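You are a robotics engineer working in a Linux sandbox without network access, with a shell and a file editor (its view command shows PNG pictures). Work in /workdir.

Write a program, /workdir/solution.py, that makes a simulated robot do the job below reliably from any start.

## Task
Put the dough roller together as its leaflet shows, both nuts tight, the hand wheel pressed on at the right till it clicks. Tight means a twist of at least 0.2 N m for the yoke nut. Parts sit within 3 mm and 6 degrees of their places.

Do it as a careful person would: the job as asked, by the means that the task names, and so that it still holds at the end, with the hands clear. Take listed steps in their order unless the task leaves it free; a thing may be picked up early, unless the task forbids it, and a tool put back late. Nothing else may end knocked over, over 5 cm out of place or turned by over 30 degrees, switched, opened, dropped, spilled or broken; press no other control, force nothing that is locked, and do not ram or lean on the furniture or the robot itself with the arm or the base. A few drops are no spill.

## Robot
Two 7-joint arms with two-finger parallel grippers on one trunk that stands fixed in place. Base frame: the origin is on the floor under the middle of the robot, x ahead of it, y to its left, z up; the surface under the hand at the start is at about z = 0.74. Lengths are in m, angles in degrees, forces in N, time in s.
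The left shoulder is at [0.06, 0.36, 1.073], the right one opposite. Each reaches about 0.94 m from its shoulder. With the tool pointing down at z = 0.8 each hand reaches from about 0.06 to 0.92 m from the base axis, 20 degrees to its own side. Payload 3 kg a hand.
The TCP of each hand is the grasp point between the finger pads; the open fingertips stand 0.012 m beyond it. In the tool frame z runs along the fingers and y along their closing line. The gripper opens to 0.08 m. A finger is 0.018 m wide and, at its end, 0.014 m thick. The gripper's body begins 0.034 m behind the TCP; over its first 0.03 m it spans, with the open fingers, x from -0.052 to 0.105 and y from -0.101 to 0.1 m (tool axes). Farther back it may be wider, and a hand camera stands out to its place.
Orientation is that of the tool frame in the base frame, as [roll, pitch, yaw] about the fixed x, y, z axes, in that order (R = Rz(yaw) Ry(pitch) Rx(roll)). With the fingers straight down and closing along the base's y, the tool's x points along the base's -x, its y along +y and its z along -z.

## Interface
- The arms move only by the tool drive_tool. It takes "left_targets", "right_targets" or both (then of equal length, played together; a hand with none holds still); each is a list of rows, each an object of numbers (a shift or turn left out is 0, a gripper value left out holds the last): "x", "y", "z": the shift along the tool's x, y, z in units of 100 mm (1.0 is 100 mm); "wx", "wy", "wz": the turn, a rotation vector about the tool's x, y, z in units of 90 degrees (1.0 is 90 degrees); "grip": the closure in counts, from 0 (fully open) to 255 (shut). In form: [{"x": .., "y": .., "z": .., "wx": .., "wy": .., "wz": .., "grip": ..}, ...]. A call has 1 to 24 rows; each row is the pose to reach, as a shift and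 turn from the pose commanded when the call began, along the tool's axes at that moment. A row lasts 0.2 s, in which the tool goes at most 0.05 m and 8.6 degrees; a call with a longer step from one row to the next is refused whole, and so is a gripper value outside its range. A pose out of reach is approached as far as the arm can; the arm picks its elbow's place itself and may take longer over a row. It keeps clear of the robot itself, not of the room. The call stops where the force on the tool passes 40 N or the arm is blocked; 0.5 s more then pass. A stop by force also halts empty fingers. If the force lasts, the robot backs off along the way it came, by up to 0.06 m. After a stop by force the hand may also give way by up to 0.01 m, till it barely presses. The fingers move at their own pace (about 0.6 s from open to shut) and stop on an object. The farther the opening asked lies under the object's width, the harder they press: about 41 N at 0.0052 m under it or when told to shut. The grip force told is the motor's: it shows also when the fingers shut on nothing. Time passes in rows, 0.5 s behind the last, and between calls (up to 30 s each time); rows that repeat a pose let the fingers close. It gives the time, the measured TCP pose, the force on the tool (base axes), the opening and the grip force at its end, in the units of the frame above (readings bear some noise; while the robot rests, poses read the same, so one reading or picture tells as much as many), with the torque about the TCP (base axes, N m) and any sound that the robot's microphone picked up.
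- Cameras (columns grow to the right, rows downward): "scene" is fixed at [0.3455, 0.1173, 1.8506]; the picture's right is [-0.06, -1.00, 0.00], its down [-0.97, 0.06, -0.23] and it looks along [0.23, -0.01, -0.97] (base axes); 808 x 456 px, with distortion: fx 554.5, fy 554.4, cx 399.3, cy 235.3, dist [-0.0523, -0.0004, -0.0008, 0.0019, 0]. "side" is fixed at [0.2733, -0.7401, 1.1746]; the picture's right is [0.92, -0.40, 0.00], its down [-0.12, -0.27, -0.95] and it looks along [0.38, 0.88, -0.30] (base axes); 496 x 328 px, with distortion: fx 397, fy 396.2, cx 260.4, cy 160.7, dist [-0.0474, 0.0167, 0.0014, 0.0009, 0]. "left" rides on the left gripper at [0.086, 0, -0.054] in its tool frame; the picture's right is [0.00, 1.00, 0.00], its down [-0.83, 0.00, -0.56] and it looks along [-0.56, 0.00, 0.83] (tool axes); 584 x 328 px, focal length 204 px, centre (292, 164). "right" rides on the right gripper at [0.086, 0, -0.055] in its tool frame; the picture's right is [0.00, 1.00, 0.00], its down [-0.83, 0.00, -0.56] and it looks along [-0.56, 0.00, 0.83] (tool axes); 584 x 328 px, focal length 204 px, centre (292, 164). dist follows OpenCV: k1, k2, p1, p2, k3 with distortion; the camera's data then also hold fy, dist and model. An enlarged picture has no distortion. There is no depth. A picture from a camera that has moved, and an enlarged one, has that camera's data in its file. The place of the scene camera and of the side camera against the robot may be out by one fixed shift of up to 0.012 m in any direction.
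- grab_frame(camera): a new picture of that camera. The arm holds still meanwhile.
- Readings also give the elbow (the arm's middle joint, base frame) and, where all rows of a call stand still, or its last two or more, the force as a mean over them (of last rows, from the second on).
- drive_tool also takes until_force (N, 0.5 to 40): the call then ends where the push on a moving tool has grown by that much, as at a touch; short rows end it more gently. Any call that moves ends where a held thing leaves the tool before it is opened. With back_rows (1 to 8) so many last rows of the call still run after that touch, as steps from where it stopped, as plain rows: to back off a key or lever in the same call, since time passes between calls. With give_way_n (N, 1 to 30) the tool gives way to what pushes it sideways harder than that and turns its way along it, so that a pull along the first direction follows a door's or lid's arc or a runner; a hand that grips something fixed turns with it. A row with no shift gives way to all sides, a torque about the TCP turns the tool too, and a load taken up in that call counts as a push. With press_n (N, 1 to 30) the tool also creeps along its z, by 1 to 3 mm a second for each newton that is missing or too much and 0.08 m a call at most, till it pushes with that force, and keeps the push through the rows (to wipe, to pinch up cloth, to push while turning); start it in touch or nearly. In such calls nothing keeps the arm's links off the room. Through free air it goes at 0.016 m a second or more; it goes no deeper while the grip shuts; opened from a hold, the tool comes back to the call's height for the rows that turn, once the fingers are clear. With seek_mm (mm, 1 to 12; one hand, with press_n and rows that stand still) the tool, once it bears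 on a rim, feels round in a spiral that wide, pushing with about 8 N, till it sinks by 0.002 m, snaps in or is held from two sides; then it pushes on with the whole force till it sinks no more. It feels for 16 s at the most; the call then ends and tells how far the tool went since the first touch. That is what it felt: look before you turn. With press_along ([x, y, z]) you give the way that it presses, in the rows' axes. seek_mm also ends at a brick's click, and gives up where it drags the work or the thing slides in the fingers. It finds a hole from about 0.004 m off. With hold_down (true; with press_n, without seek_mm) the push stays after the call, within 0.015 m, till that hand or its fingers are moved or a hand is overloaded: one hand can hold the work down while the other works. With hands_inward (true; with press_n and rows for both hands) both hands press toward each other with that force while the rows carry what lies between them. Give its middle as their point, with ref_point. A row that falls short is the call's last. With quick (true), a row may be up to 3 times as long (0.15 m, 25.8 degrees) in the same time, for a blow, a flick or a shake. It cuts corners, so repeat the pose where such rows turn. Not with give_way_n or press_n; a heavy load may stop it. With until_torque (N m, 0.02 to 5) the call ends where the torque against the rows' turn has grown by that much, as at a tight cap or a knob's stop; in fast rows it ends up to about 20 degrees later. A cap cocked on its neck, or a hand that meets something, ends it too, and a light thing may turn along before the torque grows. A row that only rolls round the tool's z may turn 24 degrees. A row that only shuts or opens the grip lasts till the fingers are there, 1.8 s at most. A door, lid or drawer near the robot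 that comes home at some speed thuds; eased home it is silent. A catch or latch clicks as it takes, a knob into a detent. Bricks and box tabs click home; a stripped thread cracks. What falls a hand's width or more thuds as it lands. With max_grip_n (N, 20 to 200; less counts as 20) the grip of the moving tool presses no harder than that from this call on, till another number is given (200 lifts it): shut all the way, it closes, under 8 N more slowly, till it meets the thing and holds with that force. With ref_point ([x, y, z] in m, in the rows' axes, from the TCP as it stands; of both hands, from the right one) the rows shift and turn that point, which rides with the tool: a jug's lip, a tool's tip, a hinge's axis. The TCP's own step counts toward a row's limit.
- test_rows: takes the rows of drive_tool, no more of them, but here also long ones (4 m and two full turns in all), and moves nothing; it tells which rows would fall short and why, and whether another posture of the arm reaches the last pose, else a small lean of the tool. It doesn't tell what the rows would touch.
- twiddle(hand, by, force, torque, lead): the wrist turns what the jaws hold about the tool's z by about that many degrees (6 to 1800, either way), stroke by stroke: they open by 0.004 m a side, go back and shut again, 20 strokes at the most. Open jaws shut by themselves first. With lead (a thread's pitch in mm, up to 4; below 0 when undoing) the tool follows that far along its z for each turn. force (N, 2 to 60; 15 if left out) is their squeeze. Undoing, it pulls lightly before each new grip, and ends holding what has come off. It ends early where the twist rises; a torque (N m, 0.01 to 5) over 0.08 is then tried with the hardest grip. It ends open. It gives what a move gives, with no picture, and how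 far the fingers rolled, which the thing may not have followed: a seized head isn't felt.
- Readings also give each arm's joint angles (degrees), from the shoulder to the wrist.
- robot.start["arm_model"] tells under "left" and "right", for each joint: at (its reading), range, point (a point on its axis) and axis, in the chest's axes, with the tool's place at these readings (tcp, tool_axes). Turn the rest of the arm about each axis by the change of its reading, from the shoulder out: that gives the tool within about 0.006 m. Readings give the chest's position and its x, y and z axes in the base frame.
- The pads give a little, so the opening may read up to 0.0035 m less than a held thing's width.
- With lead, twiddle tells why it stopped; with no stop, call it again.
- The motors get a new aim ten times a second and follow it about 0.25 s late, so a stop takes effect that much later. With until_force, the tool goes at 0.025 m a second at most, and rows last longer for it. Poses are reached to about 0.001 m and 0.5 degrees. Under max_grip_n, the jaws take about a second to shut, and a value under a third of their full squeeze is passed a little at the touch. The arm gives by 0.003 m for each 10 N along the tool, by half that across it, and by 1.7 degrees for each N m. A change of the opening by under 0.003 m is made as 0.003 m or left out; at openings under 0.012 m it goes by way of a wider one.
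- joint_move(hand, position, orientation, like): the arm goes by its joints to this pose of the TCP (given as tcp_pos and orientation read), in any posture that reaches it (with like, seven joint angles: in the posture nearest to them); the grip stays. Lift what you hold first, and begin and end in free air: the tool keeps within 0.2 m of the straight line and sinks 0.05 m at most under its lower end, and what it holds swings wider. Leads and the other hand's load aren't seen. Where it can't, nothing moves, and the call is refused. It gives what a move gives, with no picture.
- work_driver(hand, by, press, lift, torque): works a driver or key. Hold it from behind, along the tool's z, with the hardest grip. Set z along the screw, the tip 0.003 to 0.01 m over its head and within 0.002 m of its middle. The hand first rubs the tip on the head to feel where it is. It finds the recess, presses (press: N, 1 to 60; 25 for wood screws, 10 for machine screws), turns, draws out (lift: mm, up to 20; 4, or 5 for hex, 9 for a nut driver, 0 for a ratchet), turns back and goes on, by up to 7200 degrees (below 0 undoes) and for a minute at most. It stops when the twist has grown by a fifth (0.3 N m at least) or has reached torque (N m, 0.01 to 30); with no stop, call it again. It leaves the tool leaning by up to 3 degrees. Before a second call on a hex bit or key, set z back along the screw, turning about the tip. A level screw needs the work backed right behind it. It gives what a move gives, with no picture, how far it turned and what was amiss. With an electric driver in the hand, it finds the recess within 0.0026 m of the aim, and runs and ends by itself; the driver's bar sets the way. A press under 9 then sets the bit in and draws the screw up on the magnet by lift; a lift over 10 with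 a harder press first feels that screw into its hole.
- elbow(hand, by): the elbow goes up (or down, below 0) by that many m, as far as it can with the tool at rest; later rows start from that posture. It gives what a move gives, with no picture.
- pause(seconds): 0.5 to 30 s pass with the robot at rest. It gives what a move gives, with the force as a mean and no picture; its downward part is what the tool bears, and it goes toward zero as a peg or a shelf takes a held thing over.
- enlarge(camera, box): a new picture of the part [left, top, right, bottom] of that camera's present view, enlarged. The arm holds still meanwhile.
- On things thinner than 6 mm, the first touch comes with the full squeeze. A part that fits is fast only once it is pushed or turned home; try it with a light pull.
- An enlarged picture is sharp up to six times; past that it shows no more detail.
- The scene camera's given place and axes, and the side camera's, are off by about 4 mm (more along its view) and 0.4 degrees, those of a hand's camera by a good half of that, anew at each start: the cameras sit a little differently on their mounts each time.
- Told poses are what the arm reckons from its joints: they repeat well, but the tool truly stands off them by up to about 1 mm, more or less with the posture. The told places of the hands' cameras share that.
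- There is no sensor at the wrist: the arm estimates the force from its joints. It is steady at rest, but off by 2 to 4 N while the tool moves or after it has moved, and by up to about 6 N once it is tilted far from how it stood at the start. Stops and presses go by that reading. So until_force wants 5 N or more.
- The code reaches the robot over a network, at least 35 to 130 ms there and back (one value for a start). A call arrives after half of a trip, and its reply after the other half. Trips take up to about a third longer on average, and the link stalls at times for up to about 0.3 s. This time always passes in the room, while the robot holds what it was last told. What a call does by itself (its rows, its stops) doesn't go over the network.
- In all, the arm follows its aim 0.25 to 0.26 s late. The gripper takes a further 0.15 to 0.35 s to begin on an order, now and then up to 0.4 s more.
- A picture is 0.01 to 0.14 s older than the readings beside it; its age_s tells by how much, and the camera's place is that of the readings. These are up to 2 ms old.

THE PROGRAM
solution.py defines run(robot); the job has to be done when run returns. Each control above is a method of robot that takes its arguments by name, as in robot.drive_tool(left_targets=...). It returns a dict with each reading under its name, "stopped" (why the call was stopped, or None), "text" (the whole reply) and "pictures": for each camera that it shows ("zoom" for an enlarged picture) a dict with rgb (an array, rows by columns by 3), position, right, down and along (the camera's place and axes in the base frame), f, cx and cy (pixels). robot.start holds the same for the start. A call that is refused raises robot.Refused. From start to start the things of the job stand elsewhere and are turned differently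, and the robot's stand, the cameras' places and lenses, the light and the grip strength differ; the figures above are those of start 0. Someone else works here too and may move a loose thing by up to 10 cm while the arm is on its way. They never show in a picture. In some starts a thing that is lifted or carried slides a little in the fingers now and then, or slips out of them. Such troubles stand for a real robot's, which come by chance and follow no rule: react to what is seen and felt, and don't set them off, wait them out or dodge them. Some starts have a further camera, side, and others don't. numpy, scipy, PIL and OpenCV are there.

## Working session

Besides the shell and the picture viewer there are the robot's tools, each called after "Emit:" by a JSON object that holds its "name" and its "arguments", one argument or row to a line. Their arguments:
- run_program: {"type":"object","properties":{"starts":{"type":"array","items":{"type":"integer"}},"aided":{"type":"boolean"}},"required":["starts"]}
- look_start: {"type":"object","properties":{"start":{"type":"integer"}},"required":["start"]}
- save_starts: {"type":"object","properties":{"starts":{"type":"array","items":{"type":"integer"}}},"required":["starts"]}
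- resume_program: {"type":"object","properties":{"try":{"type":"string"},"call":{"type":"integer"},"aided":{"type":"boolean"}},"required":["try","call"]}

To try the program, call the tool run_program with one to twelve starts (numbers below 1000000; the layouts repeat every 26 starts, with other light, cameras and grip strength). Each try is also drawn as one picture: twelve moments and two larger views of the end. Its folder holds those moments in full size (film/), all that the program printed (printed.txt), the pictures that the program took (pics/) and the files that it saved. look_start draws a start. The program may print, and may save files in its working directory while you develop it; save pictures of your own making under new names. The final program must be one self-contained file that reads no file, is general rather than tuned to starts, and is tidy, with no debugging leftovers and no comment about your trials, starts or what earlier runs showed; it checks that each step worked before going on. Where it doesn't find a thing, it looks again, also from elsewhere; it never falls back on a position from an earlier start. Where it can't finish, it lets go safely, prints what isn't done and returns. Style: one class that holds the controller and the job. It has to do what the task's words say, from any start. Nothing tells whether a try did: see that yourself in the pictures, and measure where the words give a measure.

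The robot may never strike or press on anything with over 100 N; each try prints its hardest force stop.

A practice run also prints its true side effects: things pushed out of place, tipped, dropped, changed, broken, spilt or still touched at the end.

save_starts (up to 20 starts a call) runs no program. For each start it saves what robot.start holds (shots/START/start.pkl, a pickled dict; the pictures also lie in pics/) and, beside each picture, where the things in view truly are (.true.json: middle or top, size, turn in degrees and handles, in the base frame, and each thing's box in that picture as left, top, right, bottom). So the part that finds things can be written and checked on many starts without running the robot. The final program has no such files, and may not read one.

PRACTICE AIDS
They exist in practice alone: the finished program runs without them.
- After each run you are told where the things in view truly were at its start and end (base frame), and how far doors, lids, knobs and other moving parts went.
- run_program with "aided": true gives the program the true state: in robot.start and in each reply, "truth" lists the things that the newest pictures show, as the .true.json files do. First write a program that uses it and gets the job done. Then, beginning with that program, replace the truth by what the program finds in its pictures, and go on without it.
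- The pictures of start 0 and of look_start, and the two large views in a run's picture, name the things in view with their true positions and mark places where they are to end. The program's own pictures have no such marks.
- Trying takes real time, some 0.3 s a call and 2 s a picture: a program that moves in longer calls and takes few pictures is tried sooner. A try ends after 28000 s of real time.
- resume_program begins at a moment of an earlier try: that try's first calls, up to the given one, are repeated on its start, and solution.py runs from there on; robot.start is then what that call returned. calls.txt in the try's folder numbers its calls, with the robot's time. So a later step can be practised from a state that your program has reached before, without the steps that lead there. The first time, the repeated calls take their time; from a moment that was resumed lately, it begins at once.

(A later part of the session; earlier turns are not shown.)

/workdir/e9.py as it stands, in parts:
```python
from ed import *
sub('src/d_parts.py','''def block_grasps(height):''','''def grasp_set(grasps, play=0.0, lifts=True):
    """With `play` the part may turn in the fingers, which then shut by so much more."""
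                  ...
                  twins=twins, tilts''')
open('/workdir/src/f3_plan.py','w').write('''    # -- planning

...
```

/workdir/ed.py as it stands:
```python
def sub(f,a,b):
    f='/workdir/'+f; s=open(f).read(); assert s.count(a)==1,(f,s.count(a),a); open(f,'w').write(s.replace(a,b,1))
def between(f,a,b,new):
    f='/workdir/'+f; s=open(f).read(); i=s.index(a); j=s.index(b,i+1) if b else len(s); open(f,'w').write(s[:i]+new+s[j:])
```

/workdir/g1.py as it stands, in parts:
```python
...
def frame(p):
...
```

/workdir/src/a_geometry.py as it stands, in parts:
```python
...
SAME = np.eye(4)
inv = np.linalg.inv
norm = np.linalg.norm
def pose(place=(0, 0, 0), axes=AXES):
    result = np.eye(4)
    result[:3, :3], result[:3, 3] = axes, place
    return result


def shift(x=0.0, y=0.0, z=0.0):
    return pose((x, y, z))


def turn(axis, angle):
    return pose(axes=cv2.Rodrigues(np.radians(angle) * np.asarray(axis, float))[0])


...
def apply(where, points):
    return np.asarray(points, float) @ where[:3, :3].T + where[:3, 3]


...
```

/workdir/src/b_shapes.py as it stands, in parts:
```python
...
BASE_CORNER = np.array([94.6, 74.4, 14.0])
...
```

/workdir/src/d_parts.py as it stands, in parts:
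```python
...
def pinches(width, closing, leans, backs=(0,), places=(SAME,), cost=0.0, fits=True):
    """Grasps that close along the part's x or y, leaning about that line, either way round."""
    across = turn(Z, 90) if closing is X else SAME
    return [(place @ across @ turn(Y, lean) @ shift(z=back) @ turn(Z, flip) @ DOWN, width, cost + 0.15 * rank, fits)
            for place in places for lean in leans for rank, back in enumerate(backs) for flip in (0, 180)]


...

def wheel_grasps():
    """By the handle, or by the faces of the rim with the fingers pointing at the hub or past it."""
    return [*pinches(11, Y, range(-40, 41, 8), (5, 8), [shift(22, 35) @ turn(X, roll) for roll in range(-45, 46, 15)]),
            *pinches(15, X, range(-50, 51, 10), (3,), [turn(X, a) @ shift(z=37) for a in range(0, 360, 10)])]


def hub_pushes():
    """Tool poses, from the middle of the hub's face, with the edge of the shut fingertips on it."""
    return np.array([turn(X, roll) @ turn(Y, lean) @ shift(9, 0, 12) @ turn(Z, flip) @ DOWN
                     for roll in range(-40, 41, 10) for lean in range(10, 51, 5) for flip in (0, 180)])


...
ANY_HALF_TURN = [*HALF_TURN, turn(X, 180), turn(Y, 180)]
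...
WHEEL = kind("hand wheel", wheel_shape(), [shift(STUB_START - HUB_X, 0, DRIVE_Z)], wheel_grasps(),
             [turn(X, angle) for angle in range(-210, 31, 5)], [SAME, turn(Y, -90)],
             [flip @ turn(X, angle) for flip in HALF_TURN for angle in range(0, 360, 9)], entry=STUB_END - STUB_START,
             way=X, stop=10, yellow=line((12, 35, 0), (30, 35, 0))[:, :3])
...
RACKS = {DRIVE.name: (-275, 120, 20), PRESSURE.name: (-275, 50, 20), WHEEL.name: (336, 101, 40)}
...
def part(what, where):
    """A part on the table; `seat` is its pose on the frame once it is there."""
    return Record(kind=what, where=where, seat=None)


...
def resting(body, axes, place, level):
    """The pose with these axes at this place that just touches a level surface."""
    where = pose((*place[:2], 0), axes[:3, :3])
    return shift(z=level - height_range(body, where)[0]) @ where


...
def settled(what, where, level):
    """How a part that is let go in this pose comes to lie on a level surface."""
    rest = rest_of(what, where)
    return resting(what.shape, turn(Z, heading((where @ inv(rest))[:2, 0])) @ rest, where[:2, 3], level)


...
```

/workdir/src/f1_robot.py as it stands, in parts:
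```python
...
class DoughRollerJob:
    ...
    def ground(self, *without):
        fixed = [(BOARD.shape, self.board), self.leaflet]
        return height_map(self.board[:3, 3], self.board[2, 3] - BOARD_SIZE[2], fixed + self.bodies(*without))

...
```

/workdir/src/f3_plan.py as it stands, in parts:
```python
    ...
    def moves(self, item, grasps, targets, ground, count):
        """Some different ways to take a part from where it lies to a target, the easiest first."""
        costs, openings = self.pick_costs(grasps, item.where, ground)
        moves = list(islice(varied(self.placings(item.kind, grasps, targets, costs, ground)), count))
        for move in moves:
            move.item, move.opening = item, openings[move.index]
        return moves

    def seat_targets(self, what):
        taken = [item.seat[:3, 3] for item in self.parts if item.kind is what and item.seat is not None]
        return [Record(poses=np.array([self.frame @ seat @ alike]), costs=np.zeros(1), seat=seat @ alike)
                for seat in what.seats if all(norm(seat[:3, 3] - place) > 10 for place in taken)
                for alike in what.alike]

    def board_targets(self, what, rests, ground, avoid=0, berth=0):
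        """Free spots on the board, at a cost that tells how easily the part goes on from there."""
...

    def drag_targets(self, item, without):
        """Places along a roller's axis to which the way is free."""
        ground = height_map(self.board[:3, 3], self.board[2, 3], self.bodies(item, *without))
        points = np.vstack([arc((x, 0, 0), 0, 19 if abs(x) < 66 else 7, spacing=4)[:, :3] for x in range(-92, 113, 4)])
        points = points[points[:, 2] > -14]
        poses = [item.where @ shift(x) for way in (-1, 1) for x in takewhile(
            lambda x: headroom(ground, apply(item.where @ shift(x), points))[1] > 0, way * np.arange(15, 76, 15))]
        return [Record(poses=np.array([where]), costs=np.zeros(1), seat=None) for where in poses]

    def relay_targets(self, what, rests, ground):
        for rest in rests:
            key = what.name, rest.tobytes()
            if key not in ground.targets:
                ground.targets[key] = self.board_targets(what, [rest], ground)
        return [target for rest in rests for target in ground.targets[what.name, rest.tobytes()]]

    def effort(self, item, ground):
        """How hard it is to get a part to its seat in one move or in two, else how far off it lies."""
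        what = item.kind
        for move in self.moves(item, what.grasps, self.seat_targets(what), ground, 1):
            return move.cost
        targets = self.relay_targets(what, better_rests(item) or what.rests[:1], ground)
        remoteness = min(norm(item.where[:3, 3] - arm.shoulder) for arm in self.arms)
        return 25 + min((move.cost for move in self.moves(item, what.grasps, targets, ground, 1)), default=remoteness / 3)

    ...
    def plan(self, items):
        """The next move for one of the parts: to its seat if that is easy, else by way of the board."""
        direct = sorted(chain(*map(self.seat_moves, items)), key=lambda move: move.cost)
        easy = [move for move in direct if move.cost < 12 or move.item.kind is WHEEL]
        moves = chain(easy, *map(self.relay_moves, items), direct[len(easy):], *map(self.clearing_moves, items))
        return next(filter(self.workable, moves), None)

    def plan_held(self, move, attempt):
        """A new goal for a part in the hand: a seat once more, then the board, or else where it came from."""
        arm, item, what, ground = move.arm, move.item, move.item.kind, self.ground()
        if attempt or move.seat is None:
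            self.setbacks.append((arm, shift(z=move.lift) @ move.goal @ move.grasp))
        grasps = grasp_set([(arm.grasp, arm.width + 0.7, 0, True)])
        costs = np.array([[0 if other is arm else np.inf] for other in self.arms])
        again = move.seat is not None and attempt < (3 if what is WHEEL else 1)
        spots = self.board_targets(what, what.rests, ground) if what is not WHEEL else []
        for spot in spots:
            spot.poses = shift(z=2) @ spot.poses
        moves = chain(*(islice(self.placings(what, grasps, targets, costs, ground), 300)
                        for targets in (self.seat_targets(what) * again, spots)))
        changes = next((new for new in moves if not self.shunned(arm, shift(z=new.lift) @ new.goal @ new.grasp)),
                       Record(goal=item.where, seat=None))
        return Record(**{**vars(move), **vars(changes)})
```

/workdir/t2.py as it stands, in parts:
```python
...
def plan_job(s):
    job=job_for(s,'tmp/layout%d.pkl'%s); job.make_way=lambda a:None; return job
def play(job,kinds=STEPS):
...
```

```bash
cd /workdir && export OMP_NUM_THREADS=1 && python3 - <<'E'
from ed import *
between('src/d_parts.py','def wheel_grasps','def hub_pushes','''def wheel_grasps():
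    """By the handle, or by the faces of the rim with the fingers pointing at the hub or past it."""
    handles = [shift(22, 35) @ turn(X, side + roll) for side in (0, 180) for roll in range(-45, 46, 15)]
    rims = [turn(X, angle) @ shift(z=37) for angle in range(0, 360, 10)]
    return [*pinches(11, Y, range(-56, 57, 8), (5, 8), handles),
            *pinches(15, X, range(-40, 41, 20), (3,), rims, fits=False)]


''')
sub('src/d_parts.py','[turn(X, angle) for angle in range(-210, 31, 5)], [SAME, turn(Y, -90)],','[turn(X, side + angle) for side in (0, 180) for angle in range(-30, 31, 5)], [SAME, turn(Y, -90)],')
sub('src/d_parts.py','''    """How a part that is let go in this pose comes to lie on a level surface."""
    rest =''','''    """How a part that is let go in this pose comes to lie on a level surface; the wheel is only ever parked."""
    if what is WHEEL:
        return where
    rest =''')
sub('src/f3_plan.py','''    def drag_targets(self''','''    def parking_targets(self, ground):
        """Where the wheel stands still: in its cradle, or with the handle's weight against the frame's base."""
        places = [self.board @ pose(RACKS[WHEEL.name]) @ half for half in ANY_HALF_TURN]
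        for yaw, flip in product(range(0, 360, 90), (SAME, turn(Y, 180))):
            length, depth = BASE_CORNER[1::-1] if yaw % 180 else BASE_CORNER[:2]
            places.append(self.frame @ turn(Z, yaw) @ shift(0, -depth - 31.5, 40) @ flip @ shift(length - 15))
        places = [place for place in places if abs(apply(inv(self.board), place[:3, 3])[1]) < 140]
        return [Record(poses=np.array([place @ turn(X, angle)]), costs=np.array([move.cost]), seat=None)
                for place in places
                for move in self.moves(part(WHEEL, place), WHEEL.grasps, self.seat_targets(WHEEL), ground, 1)
                for angle in (0, -15, 15)]

    def drag_targets(self''')
between('src/f3_plan.py','    def relay_targets(self','    def effort(self','''    def relay_targets(self, what, rests, ground):
        """Where a part can be laid down in between; worked out once for each height map."""
        targets = []
        for rest in rests[:1] if what is WHEEL else rests:
            key = what.name, what is WHEEL or rest.tobytes()
            if key not in ground.targets:
                ground.targets[key] = (self.parking_targets(ground) if what is WHEEL
                                       else self.board_targets(what, [rest], ground))
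            targets += ground.targets[key]
        return targets

''')
sub('src/f3_plan.py','''self.board_targets(what, what.rests, ground) if what is not WHEEL else []''','''self.relay_targets(what, what.rests, ground)''')
E
cat > t33.py <<'E'
from t2 import *
rng=np.random.default_rng(int(sys.argv[1]))
for k in range(int(sys.argv[2])):
    s=int(rng.integers(13)); job=plan_job(s); play(job,[]); w=[p for p in job.parts if p.kind is WHEEL][0]; w.seat=None
    while True:
        p=apply(job.board,(rng.uniform(-100,330),rng.uniform(-140,120),0))
        if norm(p-job.frame[:3,3])>165: break
    st=k%2; R=turn(Z,rng.uniform(0,360))@(turn(X,rng.uniform(-110,-70)) if st else turn(X,-7)@turn(Y,-90))
    w.where=resting(WHEEL.shape,R,p,752); t=time.time(); out=[]
    for i in range(4):
        m=job.plan([w])
        if m is None: out.append('FAIL'); break
        out.append('%s w%d %.1f lean %.0f/%.0f %s'%(m.arm.name,m.width,m.cost,np.degrees(np.arccos(-(w.where@m.grasp)[2,2])),np.degrees(np.arccos(-(m.goal@m.grasp)[2,2])),'seat' if m.seat is not None else apply(inv(job.frame),m.goal[:3,3]).round()))
        if m.seat is not None: break
        w.where=m.goal
    print(s,'upright' if st else 'flat',apply(inv(job.board),p)[:2].round(),'%.0fs'%(time.time()-t),' | '.join(out),flush=True)
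E
(python3 t33.py 1 14 > tmp/a.txt 2>&1 &  python3 t33.py 2 14 > tmp/b.txt 2>&1; wait); cat tmp/a.txt tmp/b.txt | cut -c1-170
```

```text
6 flat [ 309. -103.] 2s left w11 3.7 lean 42/49 seat
6 upright [256. -34.] 9s left w15 2.8 lean 31/25 [  98. -342.   40.] | left w11 0.4 lean 17/8 seat
11 flat [239. -61.] 2s right w11 2.6 lean 36/57 seat
9 upright [223. -67.] 9s right w15 2.1 lean 31/25 [336.  70.  40.] | right w11 0.7 lean 17/26 seat
9 flat [212.   1.] 1s left w11 3.0 lean 39/48 seat
12 upright [ 122. -110.] 9s left w15 4.7 lean 19/45 [333.  73.  40.] | left w11 0.8 lean 24/24 seat
4 flat [ 294. -130.] 12s right w11 5.9 lean 63/38 [ 133. -315.   40.] | right w11 1.5 lean 30/10 seat
7 upright [  98. -124.] 8s right w15 1.7 lean 26/35 [-270.  -72.   40.] | right w11 1.0 lean 17/21 seat
2 flat [ 224. -102.] 1s right w11 6.4 lean 66/24 seat
7 upright [ -18. -119.] 9s right w15 1.7 lean 26/35 [-270.  -72.   40.] | right w11 1.0 lean 17/21 seat
10 flat [210.  77.] 1s left w11 2.6 lean 39/48 seat
11 upright [246. 111.] 8s right w15 4.1 lean 19/55 [ -80. -106.   40.] | left w11 0.9 lean 24/26 seat
4 flat [295.  75.] 9s right w11 5.3 lean 41/55 [ 133. -315.   40.] | right w11 1.5 lean 30/15 seat
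11 upright [184. -76.] 9s left w15 3.9 lean 58/5 [ -80. -106.   40.] | left w11 0.9 lean 24/26 seat
10 flat [213. -91.] 1s left w11 2.5 lean 42/48 seat
3 upright [ 142. -101.] 7s right w15 3.1 lean 33/35 [-31. 335.  40.] | right w11 0.6 lean 22/16 seat
12 flat [172. 112.] 1s left w11 4.7 lean 31/57 seat
5 upright [283.  62.] 10s left w15 2.2 lean 33/25 [337.  70.  40.] | left w11 0.9 lean 24/24 seat
2 flat [ 198. -112.] 1s left w11 8.6 lean 66/26 seat
6 upright [192.  81.] 8s right w15 2.5 lean 44/35 [  98. -342.   40.] | left w11 0.6 lean 22/16 seat
7 flat [  -7. -114.] 1s left w11 5.7 lean 41/62 seat
6 upright [202. -21.] 9s left w15 2.0 lean 27/35 [  80. -106.   40.] | left w11 0.8 lean 24/24 seat
5 flat [319.  14.] 1s left w11 3.2 lean 35/56 seat
5 upright [ 160. -111.] 9s left w15 2.4 lean 43/45 [337.  70.  40.] | left w11 0.5 lean 16/16 seat
4 flat [167.  -9.] 8s FAIL
1 upright [223.   9.] 9s right w15 2.2 lean 40/35 [335.  69.  40.] | right w11 0.7 lean 17/26 seat
7 flat [ 139. -129.] 1s left w11 5.1 lean 47/57 seat
12 upright [299.  64.] 9s left w15 1.4 lean 32/35 [333.  73.  40.] | left w11 0.4 lean 17/8 seat
```

```bash
cd /workdir; ls; cat build.sh; wc -l src/*.py; cat x30.py; cat devlog.py
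```

```text
build.sh
cal_left0.pkl
cams.py
dev.py
devlog.py
e1.py
e2.py
e3.py
e4.py
e5.py
e6.py
e7.py
e8.py
e9.py
ed.py
empty.py
emu.py
ex1.py
ex2.py
ex3.py
ex4.py
exlib.py
g1.py
g1b.py
g2.py
geo.py
kin_test.py
lg.py
mont.py
off.py
pics
pm.py
runs
sf.py
shots
show.py
solution.py
src
start0
t1.py
t10.py
t11.py
t12.py
t13.py
t14.py
t15.py
t16.py
t17.py
t18.py
t19.py
t2.py
t20.py
t21.py
t22.py
t23.py
t24.py
t25.py
t26.py
t27.py
t28.py
t29.py
t3.py
t30.py
t31.py
t32.py
t33.py
t4.py
t5.py
t6.py
t7.py
t8.py
t9.py
t_kin.py
t_v1.py
t_v2.py
tmp
v
x1.py
x10.py
x11.py
x12.py
x2.py
x3.py
x30.py
x4.py
x5.py
x6.py
x7.py
x8.py
x9.py
#!/bin/sh
# build.sh -> final ; build.sh x.py -> dev build with logging and x.py
cd /workdir
if [ -z "$1" ]; then cat src/*.py > solution.py; else cat src/*.py devlog.py "$@" > solution.py; fi
python3 -c "import ast;ast.parse(open('solution.py').read())"
    84 src/a_geometry.py
   230 src/b_shapes.py
   258 src/c_vision.py
   241 src/d_parts.py
   263 src/e_space.py
   194 src/f1_robot.py
   145 src/f2_find.py
   199 src/f3_plan.py
   357 src/f4_work.py
  1971 total
def run(robot):
    job=resume(robot,'/workdir/runs/031_start28',603); w=[p for p in job.parts if p.kind is WHEEL][0]
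    m=job.plan([w]); arm=m.arm; print(_short(m))
    job.travel(arm,backed_off(w.where@m.grasp,HOVER),m.opening); job.locate(arm,w); print(job.take(m))
    H=int(open('/workdir/tmp/H').read()); rng=np.random.default_rng(H)
    T=arm.aim; d=job.board[:3,:3]@np.array([-1,-0.5,0])
    job.drive(arm,[pose(d*40+Z*H)@T])
    rows=rows_for(arm.aim,[pose(d*20*k)@arm.aim for k in range(1,6)]); rows[0]['grip']=200
    job.call('drive_tool',**{arm.name+'_targets':rows}); job.call('pause',seconds=6)
    p=job.call('enlarge',camera='scene',box=[400,100,808,330])['pictures']['zoom']; cv2.imwrite('drop.png',p['rgb'][...,::-1])
import pickle, time, traceback, warnings
warnings.filterwarnings('ignore',message='Gimbal')
np.set_printoptions(precision=2,suppress=True,linewidth=220)
_LOG=open('log.txt','w'); _N=[0]; _J=[None]; _D=[0]; _C=[0]
def log(*a): print(*a,file=_LOG); _LOG.flush()
def brief(T): return '(%.1f %.1f %.1f | %s)'%(*T[:3,3],' '.join('%.1f'%a for a in Rotation.from_matrix(T[:3,:3]).as_euler('xyz',degrees=True)))
def draw(pic,items,others=()):
    im=pic.rgb[...,::-1].copy()
    for k,(body,where) in enumerate(items):
        _,px,_,_=edge_pixels(pic,body,where,[*others,*pic.fingers])
        for u,v in px:
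            if 0<=u<im.shape[1]-1 and 0<=v<im.shape[0]-1: im[int(round(v)),int(round(u))]=[(0,255,0),(255,255,0),(255,0,255)][k%3]
    return im
_refit=refit; QUIET=[0]; _STACK=['']
_SH={id(k.shape):k.name for k in [FRAME,*STEPS]}; _SH[id(CHOCKS)]='chocks'
def refit(pictures,what,guesses,slack,others=(),*a,**k):
    r=_refit(pictures,what,guesses,slack,others,*a,**k)
    if not QUIET[0] and _STACK[-1] not in('search','recognise'):
        _N[0]+=1; w=r.where
        log(' '*_D[0]+'  fit%03d p%d %s %.2f/%.0f %s d'%(_N[0],getattr(pictures[0],'n',0),what.name,r.share,r.evidence,brief(w)),step_of(inv(guesses[0])@w),'n%d'%len(guesses))
        pickle.dump(dict(pics=[getattr(p,'n',0) for p in pictures],what=what.name,guesses=guesses,slack=slack,others=[(_SH.get(id(b)),T) for b,T in others],where=w),open('fit%03d.pkl'%_N[0],'wb'))
    return r
_recognise=recognise
def recognise(picture,what,rough,level_at,others):
    _STACK.append('recognise'); r=_recognise(picture,what,rough,level_at,others); _STACK.pop()
    if not QUIET[0]:
        _N[0]+=1; log(' '*_D[0]+'  rec%03d p%d %s %.2f/%.0f %s'%(_N[0],getattr(picture,'n',0),what.name,r.share,r.evidence,brief(r.where)))
        pickle.dump(dict(pics=[getattr(picture,'n',0)],what=what.name,guesses=[rough],slack=FLAT,others=[(_SH.get(id(b)),T) for b,T in others],where=r.where),open('fit%03d.pkl'%_N[0],'wb'))
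    return r
_picture=DoughRollerJob.picture
def _p(self,camera,*a,**k):
    p=_picture(self,camera,*a,**k); p.n=_C[0]
    if not QUIET[0]: pickle.dump(dict(png=cv2.imencode('.jpg',p.rgb,[cv2.IMWRITE_JPEG_QUALITY,95])[1],view=p.view,f=p.f,centre=p.centre,hand=None if camera is self.scene else (self.width(camera),self.tool(camera))),open('p%04d.pkl'%p.n,'wb'))
    return p
DoughRollerJob.picture=_p
def _short(x):
    if isinstance(x,np.ndarray): return brief(x) if x.shape==(4,4) else str(x)
    if isinstance(x,Record):
        if hasattr(x,'goal'): return '<move %s %s cost %.1f lift %.1f w %.0f/%.0f grasp %s to %s>'%(x.item.kind.name,x.arm.name,x.cost,x.lift,x.width,getattr(x,'opening',0),brief(x.grasp),brief(x.goal) if x.seat is None else 'S'+brief(x.seat))
        if hasattr(x,'kind'): return '<%s %s>'%(x.kind.name,brief(x.where))
        return getattr(x,'name','rec')
    if isinstance(x,(list,tuple)): return '['+', '.join(map(_short,x[:3]))+(' ..%d'%len(x) if len(x)>3 else '')+']'
    return '%.2f'%x if isinstance(x,float) else str(x)
EVENTS=[]
def _trace(name,entry=True,args=True):
    f=getattr(DoughRollerJob,name)
    def g(self,*a,**k):
        _J[0]=self
        if name=='plan' and not QUIET[0]: dump(self,'state%04d.pkl'%_C[0])
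        if entry: log(' '*_D[0]+'> %s #%d t%.0f'%(name,_C[0],self.reading['time']),*(map(_short,a) if args else ()))
        _D[0]+=1; t=time.process_time(); _STACK.append(name)
        try: r=f(self,*a,**k)
        finally: _D[0]-=1; _STACK.pop()
        if r is False or name=='review' or (name=='plan' and r is None): EVENTS.append('%s#%d'%(name,_C[0]))
        if (entry and r is not True and r is not None) or r is False or name=='plan': log(' '*_D[0]+'< %s'%name,'FAILED' if r is False else _short(r),'cpu %.1f'%(time.process_time()-t),*([] if entry else map(_short,a)))
        return r
    setattr(DoughRollerJob,name,g)
_call=DoughRollerJob.call
def _logged(self,control,**k):
    _C[0]+=1; r=_call(self,control,**k)
    extra=[l for l in r['text'].split('\n') if l and not l.startswith(('stops so far','hardest press','left_','right_','chest','time','left joints','right joints','every row','stopped'))] if control not in('enlarge','grab_frame') else []
    h=k.get('hand') or ('left' if 'left_targets' in k else 'right')
    if extra or r.get('stopped'): log(' '*_D[0]+'  !',_C[0],control,h,(r.get('stopped') or '')[:110],' / '.join(extra)[:200])
    if control in('drive_tool','pause') and (len(k)>1 or _STACK[-1] in('screw','start_thread') or control!='drive_tool' or 'grip' in k[h+'_targets'][0] or _STACK[-1]=='press'):
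        log(' '*_D[0]+'  .',_C[0],k.get('until_force',''),brief(tool_of(r,h)),'F',r[h+'_wrist_force'],'T',r[h+'_torque'],'w %.1f'%(r[h+'_width']*1000),k.get('until_torque',''),*([np.round(r[h+'_joint angles']).astype(int)] if _STACK[-1] in('screw','start_thread') else []))
    return r
DoughRollerJob.call=_logged
for _n in 'calibrate find_board find_leaflet find_frame align_scene find_parts plan plan_held locate review withdraw'.split(): _trace(_n)
for _n in 'take insert sight start_thread screw press push_hub check_seat set_down search'.split(): _trace(_n,True,False)
for _n in 'travel'.split(): _trace(_n,False)
_feel=DoughRollerJob.feel
def _f(self,arm,goal,*a,**k):
    r=_feel(self,arm,goal,*a,**k); log(' '*_D[0]+'  feel left %.1f'%r,self.frame[:3,:3].T@(goal-self.tool(arm))[:3,3],wrist_check(self,arm)); return r
START=[None]
def wrist_check(job,arm):
    st=START[0]; m=st['arm_model'][arm.name]; T=SAME; c=np.array(st['chest position'])*1000
    for k,(p,a,q0,q1) in enumerate(zip(m['point'],m['axis'],m['at'],job.reading[arm.name+'_joint angles'])):
        p=np.array(p)*1000+c
        if k==5: W,A=apply(T,p),T[:3,:3]@a
        T=T@pose(p)@turn(a,q1-q0)@pose(-p)
    P=posture(arm,job.tool(arm)); d=unit(P.balls[3]-P.balls[0]); A=A*np.sign(A@d)
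    return 'wrist err %s %s bend %.0f str %.0f'%((W-15*A-P.balls[0]).round(),(W+90*A-P.balls[3]).round(),P.bend,P.stretch)+' Q %s %s'%(arm.name,job.reading[arm.name+'_joint angles'])
DoughRollerJob.feel=_f
def dump(job,name):
    pickle.dump(dict(board=job.board,frame=job.frame,leaflet=job.leaflet,scene=job.scene.trim,field=job.field,parts=[(p.kind.name,p.where,p.seat) for p in job.parts],arms=[(a.trim,a.grasp,None if a.holds is None else [p is a.holds for p in job.parts].index(True)) for a in job.arms],call=_C[0]),open(name,'wb'))
def load(job,path):
    d=pickle.load(open(path,'rb')); K={k.name:k for k in STEPS}
    job.board,job.frame,job.leaflet=d['board'],d['frame'],d['leaflet']; job.parts=[Record(kind=K[n],where=w,seat=s) for n,w,s in d['parts']]
    for a,(t,g,h) in zip(job.arms,d['arms']): a.trim,a.grasp,a.holds=t,g,None if h is None else job.parts[h]
    _C[0]=d['call']; job.scene.trim=d.get('scene',SAME); job.field=d.get('field',job.field)
def resume(robot,folder,call):
    START[0]=pickle.load(open(folder+'/start.pkl','rb')); job=DoughRollerJob(Record(start=START[0])); job.robot=robot; load(job,folder+'/state%04d.pkl'%call)
    job.call('pause',seconds=0.5)
    for a in job.arms: a.aim=job.tool(a)
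    return job
def run(robot):
    pickle.dump({k:v for k,v in robot.start.items() if k!='truth'},open('start.pkl','wb'))
    START[0]=robot.start; job=DoughRollerJob(robot); t=time.time()
    try: job.run()
    except Exception: log(traceback.format_exc()); print(traceback.format_exc()[-600:])
    print('calls',_C[0],'sim %.0f real %.0f cpu %.0f'%(job.reading['time'],time.time()-t,time.process_time()),' '.join(EVENTS[:25]))
```

```bash
cd /workdir; cat src/a_geometry.py src/b_shapes.py
```

```text
"""Assemble the dough roller as its leaflet shows.

Lengths are in mm and angles in degrees; poses are 4 x 4 matrices. Every part has an edge model
that is fitted to the hand cameras' pictures, and grasps are planned against a height map of what
stands on the table.
"""
from contextlib import suppress
from heapq import heappop, heappush
from itertools import chain, combinations, islice, product, takewhile
from types import SimpleNamespace as Record

import cv2
import numpy as np
from scipy import fft
from scipy.linalg import block_diag, eigvalsh
from scipy.ndimage import gaussian_filter, maximum_filter1d
from scipy.optimize import least_squares
from scipy.spatial import KDTree
from scipy.spatial.transform import Rotation

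# ---------------------------------------------------------------------------------------- poses

X, Y, Z = AXES = np.eye(3)
SAME = np.eye(4)
inv = np.linalg.inv
norm = np.linalg.norm


def pose(place=(0, 0, 0), axes=AXES):
    result = np.eye(4)
    result[:3, :3], result[:3, 3] = axes, place
    return result


def shift(x=0.0, y=0.0, z=0.0):
    return pose((x, y, z))


def turn(axis, angle):
    return pose(axes=cv2.Rodrigues(np.radians(angle) * np.asarray(axis, float))[0])


def motion(step):
    """The pose for a shift (first three values) and a rotation vector (last three)."""
    return pose(step[:3], turn(step[3:], 1.0)[:3, :3])


def step_of(move):
    return np.r_[move[:3, 3], Rotation.from_matrix(move[:3, :3]).as_rotvec(degrees=True)]


def gap(first, second):
    """Distance and angle between two poses."""
    step = step_of(inv(first) @ second)
    return norm(step[:3]), norm(step[3:])


def apply(where, points):
    return np.asarray(points, float) @ where[:3, :3].T + where[:3, 3]


def unit(vectors):
    return vectors / (np.sqrt(dot(vectors, vectors))[..., None] + 1e-9)


def dot(first, second):
    return np.einsum("...i,...i", first, second)


def excess(value, limit):
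    return np.maximum(value - limit, 0)


def heading(vector):
    return np.degrees(np.arctan2(vector[1], vector[0]))


def wrap(angle):
    return (angle + 180) % 360 - 180


DOWN = turn(Y, 180)


# --------------------------------------------------------------------------------------- shapes
# A shape has edges (rows of point and direction), boxes (two corners) and rods (start, axis,
# radius, length). Boxes and rods hide edges and stand in the hand's way.

def line(start, end, spacing=1.5):
    start, end = np.array(start, float), np.array(end, float)
    length = norm(end - start)
    count = max(2, round(length / spacing))
    along = 0.7 + (length - 1.4) * (np.arange(count) + 0.5) / count
    direction = (end - start) / length
    return np.c_[start + along[:, None] * direction, np.tile(direction, (count, 1))]


def arc(centre, axis, radius, first=0, last=360, spacing=1.5):
    count = max(6, round(np.radians(last - first) * radius / spacing))
    angle = np.radians(first + (np.arange(count) + 0.5) / count * (last - first))[:, None]
    u, v = AXES[(axis + 1) % 3], AXES[(axis + 2) % 3]
    return np.c_[centre + radius * (np.cos(angle) * u + np.sin(angle) * v),
                 np.cos(angle) * v - np.sin(angle) * u]


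def corners(box):
    return np.array(list(product(*zip(*box))), float)


def outline(box, spacing=1.5):
    points = corners(box)
    return np.vstack([line(points[i], points[i | bit], spacing)
                      for i in range(8) for bit in (1, 2, 4) if not i & bit])


def shape(edges=(), boxes=(), rods=(), outlined=None):
    """The first `outlined` rods (all if None) also show their silhouettes."""
    boxes = np.sort(np.array(boxes, float).reshape(-1, 2, 3), axis=1)
    rods = [(np.array(start, float), *rest) for start, *rest in rods]
    ends = [corners(box) for box in boxes]
    for start, axis, radius, length in rods:
        across = radius * (1 - AXES[axis])
        ends.append(np.array([start - across, start + across + length * AXES[axis]]))
    ends = np.vstack(ends)
    bounds = np.array([ends.min(0), ends.max(0)])
    return Record(edges=np.vstack([np.empty((0, 6)), *edges]), boxes=boxes, rods=rods,
                  outlined=rods[:outlined], bounds=bounds, radius=norm(ends, axis=1).max())


SIGNS = list(product((-1, 1), repeat=2))
SLOT_X, SLOT_Z = 75.0, 44.7
PIN_Y, PILLAR_Z, PIN_Z, STUD_Z = 19.2, 110.6, 122.0, 132.0
POST_X, POST_Y, POST_Z, POST_PIN_Z = 52.0, 48.0, 77.7, 89.0
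BEARING_H, SPACER_H, YOKE_H, NUT_H, CHUTE_H = 22.0, 36.6, 12.0, 14.0, 14.0
STUB_START, STUB_END, HUB_X, RIM_X = 90.0, 108.0, -11.8, 7.5
BOARD_SIZE = np.array([760.0, 340.0, 12.0])
BASE_CORNER = np.array([94.6, 74.4, 14.0])


def frame_shape():
    """Origin under the base; the studs are at the back (+y) and the wheel goes to the right (+x)."""
    boxes = [[(*-BASE_CORNER[:2], 1.5), BASE_CORNER]]
    edges, rods = [outline(boxes[0], 4)], []
    for i, j in SIGNS:
        pillar = [(i * 69, j * 12.5, 14), (i * 81, j * 26, PILLAR_Z)]
        post = [(i * 46.2, j * 32.2, 14), (i * 57.7, j * 63.7, POST_Z)]
        boxes += [pillar, post, [(i * 69, 0, 14), (i * 81, j * 12.5, SLOT_Z)]]
        upright = outline(pillar, 2.5)
        edges += [upright[(abs(upright[:, 1]) > 13) | (upright[:, 2] > SLOT_Z)], outline(post, 2.5),
                  line((i * (SLOT_X + 6 * j), -12.5, SLOT_Z), (i * (SLOT_X + 6 * j), 12.5, SLOT_Z))]
        for foot, top in (((i * SLOT_X, j * PIN_Y, PILLAR_Z), STUD_Z if j > 0 else PIN_Z),
                          ((i * POST_X, j * POST_Y, POST_Z), POST_PIN_Z)):
            rods.append((foot, 2, 3.0, top - foot[2] - 1))
            edges.append(arc((*foot[:2], top), 2, 2.0))
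    return shape(edges, boxes, rods)


def block_shape(height, grooved):
    """An H-shaped block that slides between two pillars, with grooves in the given end faces."""
    top, groove = height / 2, 6.2
    floor = -top + groove * (-1 in grooved)
    boxes, edges = [[(-6.9, -11.7, floor), (6.9, 11.7, top - groove)]], []
    for i, j in SIGNS:
        boxes += [[(i * 6.9, j * groove, -top), (i * 11.85, j * 16.9, top)],
                  [(0, j * groove, -top), (i * 6.9, j * 11.7, top)],
                  [(i * 6.9, 0, floor), (i * 11.85, j * groove, top - groove)]]
        path = [(0, 11.7), (6.9, 11.7), (6.9, 16.9), (11.85, 16.9)]
        edges += [line((i * x, j * y, -top), (i * x, j * y, top)) for x, y in path[1:]]
        for end in (-1, 1):
            rim = path + ([(11.85, groove), (0, groove)] if end in grooved else [(11.85, 0)])
            points = [(i * x, j * y, end * top) for x, y in rim]
            edges += [line(a, b) for a, b in zip(points, points[1:])]
    for i, end in product((-1, 1), grooved):
        edges.append(arc((i * 11.85, 0, end * (top + 0.3)), 0, groove + 0.1, 95 + 90 * end, 265 + 90 * end))
    return shape(edges, boxes)


def roller_shape(stub):
    rods = [((-61, 0, 0), 0, 18.0, 122), ((-89.5, 0, 0), 0, 6.0, 28.5), ((61, 0, 0), 0, 6.0, 28.5)]
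    edges = [arc((i * x, 0, 0), 0, radius) for i in (-1, 1) for x, radius in ((60.7, 18), (62, 16.7), (89.7, 5.7))]
    if stub:
        rods.append(((89.5, 0, 0), 0, 4.9, STUB_END - STUB_START))
        edges.append(arc((STUB_END - 0.5, 0, 0), 0, 4.7))
    return shape(edges, rods=rods)


def yoke_shape():
    box = [(-9.7, -30, -YOKE_H / 2), (9.7, 30, YOKE_H / 2)]
    holes = [arc((0, j * PIN_Y, k * YOKE_H / 2), 2, 3.65, spacing=0.8) for j, k in SIGNS]
    return shape([outline(box), *holes], [box])


def nut_shape():
    edges = [arc((0, 0, k * z), 2, radius, spacing=spacing) for k in (-1, 1)
             for z, radius, spacing in ((7, 13.25, 1.2), (7, 4.1, 0.8), (6, 14.0, 2.0))]
    return shape(edges, rods=[((0, 0, -6), 2, 14.0, 12), ((0, 0, -7), 2, 13.2, NUT_H)], outlined=1)


def chute_shape():
    low, plate = -CHUTE_H / 2, 2.8 - CHUTE_H / 2
    boxes, edges = [[(-45.1, -27.9, low), (45.1, 27.9, plate)]], []
    for i in (-1, 1):
        boxes.append([(i * 45.1, -27.9, low), (i * 59, 27.9, -low)])
        edges += [outline(boxes[-1], 2), line((i * 45.1, -27.9, plate), (i * 45.1, 27.9, plate), 2),
                  line((-45.1, i * 27.9, plate), (45.1, i * 27.9, plate), 2),
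                  *(arc((i * POST_X, 0, z), 2, 3.7, spacing=1.0) for z in (low, -low))]
    return shape(edges, boxes)


def wheel_shape():
    """Axis along x, the handle on the +x side at +y. A ring of short rods stands for the rim."""
    rods = [((HUB_X, 0, 0), 0, 12.0, RIM_X - HUB_X), ((13, 35, 0), 0, 5.5, 15), ((RIM_X, 35, 0), 0, 4.0, 23.5)]
    rods += [((-RIM_X, 36 * np.cos(a), 36 * np.sin(a)), 0, 3.6, 15) for a in np.radians(range(0, 360, 9))]
    edges = [arc((x, 0, 0), 0, radius) for x in (HUB_X, RIM_X) for radius in (12.0, 5.45)]
    edges += [arc((i * x, 0, 0), 0, radius, spacing=2.5)
              for i in (-1, 1) for x, radius in ((5.5, 40.0), (7.55, 38.0), (7.55, 32.0))]
    return shape([*edges, arc((31, 35, 0), 0, 4.0)], rods=rods, outlined=2)


def board_shape():
    """Origin in the middle of the top; +y is the back. Chocks and a cradle hold rollers and wheel."""
    top = [(*-BOARD_SIZE[:2] / 2, -BOARD_SIZE[2]), (*BOARD_SIZE[:2] / 2, 0)]
    chocks = [[(-275 + i * 44, y + j * 13, 0), (-275 + i * 57, y + j * 22, 8)] for y in (50, 120) for i, j in SIGNS]
    cradle = [[(336 + i * 8, 64, 0), (336 + i * 16, 138, 23)] for i in (-1, 1)]
    cradle += [[(320, 101 + j * 27, 0), (352, 101 + j * 37, 23)] for j in (-1, 1)]
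    edges = outline(top, 10)
    return shape([edges[edges[:, 2] == 0]], [top, *chocks, *cradle])


def leaflet_shape(margin=0.0):
    """A leaning sheet with a printed grid, the origin in the middle of its foot; steps fill it out."""
    lines = [((-210, up), (210, up)) for up in (0, 93, 176, 260, 297)] + [((x, 0), (x, 297)) for x in (-210, -101, 210)]
    lines += [((0, 93), (0, 260)), ((101, 93), (101, 260)), ((50, 8), (50, 93))]
    sheet = shift(0, 6, 5) @ turn(X, 60)
    steps = [[(-210 - margin, 9.3 * k - 3, 0), (210 + margin, 200 + margin, 16.1 * k + 4)] for k in range(17)]
    return shape([line(*apply(sheet, np.c_[ends, (0, 0)]), 4) for ends in lines], steps)


def finger_shape(width):
    """Both fingers in the tool frame, at the given opening."""
    slices = ((9, 0, 14, -7, 12), (10, 8, 19, -13, -6), (10.5, 12, 23.5, -19, -13), (10.5, 12, 26.5, -34, -19))
    return shape(boxes=[[(-x, j * (width / 2 + near), low), (x, j * (width / 2 + far), high)]
                        for j in (-1, 1) for x, near, far, low, high in slices])


def pad_shape(width):
    """The edges of the black finger pads that face the hand's camera."""
    paths = [((8.75, 9.5, -5.5), (8.75, 9.5, 7)), ((-8, 7.8, -6.5), (8, 7.8, -6.5)), ((8.75, 1, 9.3), (8.75, 9, 9.3)),
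             ((8.75, 1, -5.7), (8.75, 9, -5.7)), ((-8.75, 1, -5.7), (-8.75, 8, -5.7))]
    return shape([line(*(path + Y * width / 2) * (1, j, 1), 0.4) for path in paths for j in (-1, 1)], HOUSING.boxes)


# The gripper's body, the block on its back, its camera with the bracket, and the wrist.
PALM = shape(boxes=[[(-21, -101, -60), (21, 101, -35)], [(-29, -101, -150), (29, 101, -60)],
                    [(-51, -22, -86), (-27, 22, -45)], [(-38, -22, -50), (-21, 22, -41)],
                    [(76, -13, -84), (101, 13, -49)], [(101, -13, -84), (111, 13, -57)],
                    [(28, -6, -104), (80, 6, -68)], [(-46, -46, -210), (46, 46, -105)]])
HOUSING = shape(boxes=PALM.boxes[:2])


def solids(body, where):
    """The corners of boxes that together fill a body."""
    boxes = list(body.boxes)
    for start, axis, radius, length in body.rods:
        for angle in np.radians((15, 35, 55, 75)):
            half = radius * 1.06 * (np.cos(angle) * AXES[axis - 1] + np.sin(angle) * AXES[axis - 2])
            boxes.append([start - half, start + half + length * AXES[axis]])
    return apply(where, np.array(boxes)[:, list(product((0, 1), repeat=3)), (0, 1, 2)])


def hidden(body, points, eye):
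    """Which points the body hides from the eye, all in the body's own frame."""
    rays = eye - points + 1e-9
    low = (body.boxes[:, 0, None] + 0.15 - points) / rays
    high = (body.boxes[:, 1, None] - 0.15 - points) / rays
    enter, leave = np.minimum(low, high).max(2), np.maximum(low, high).min(2)
    result = ((enter < leave) & (leave > 0) & (enter < 1)).any(0)
    for start, axis, radius, length in body.rods:
        offset, across = points - start, 1 - AXES[axis]
        a, b = rays ** 2 @ across, (offset * rays) @ across
        spread = b * b - a * (offset ** 2 @ across - (radius - 0.15) ** 2)
        root = np.sqrt(np.maximum(spread, 0))
        ends = (np.array([[0.15], [length - 0.15]]) - offset[:, axis]) / rays[:, axis]
        enter, leave = np.maximum((-b - root) / a, ends.min(0)), np.minimum((root - b) / a, ends.max(0))
        result |= (enter < leave) & (leave > 0) & (enter < 1)
    return result


def touches(body, points, margin):
    """Whether any of the points, in the body's own frame, lies in it or this close to it."""
    points = points[((points > body.bounds[0] - margin) & (points < body.bounds[1] + margin)).all(1)]
    hits = [((points > low - margin) & (points < high + margin)).all(1) for low, high in body.boxes]
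    for start, axis, radius, length in body.rods:
        offset = points - start
        hits.append((offset ** 2 @ (1 - AXES[axis]) < (radius + margin) ** 2)
                    & (abs(offset[:, axis] - length / 2) < length / 2 + margin))
    return np.any(hits)


def seen_edges(body, eye):
    """The edges and silhouettes that show from the eye, in the body's own frame."""
    edges = [body.edges]
    for start, axis, radius, length in body.outlined:
        toward = (eye - start) * (1 - AXES[axis])
        distance = max(norm(toward), radius)
        toward, ratio = toward / distance, radius / distance
        aside = np.cross(AXES[axis], toward) * np.sqrt(1 - ratio ** 2)
        for side in (-1, 1):
            foot = start + radius * (ratio * toward + side * aside)
            edges.append(line(foot, foot + length * AXES[axis], 1.5 + length / 100))
    edges = np.vstack(edges)
    return edges[~hidden(body, edges[:, :3], eye)]
```

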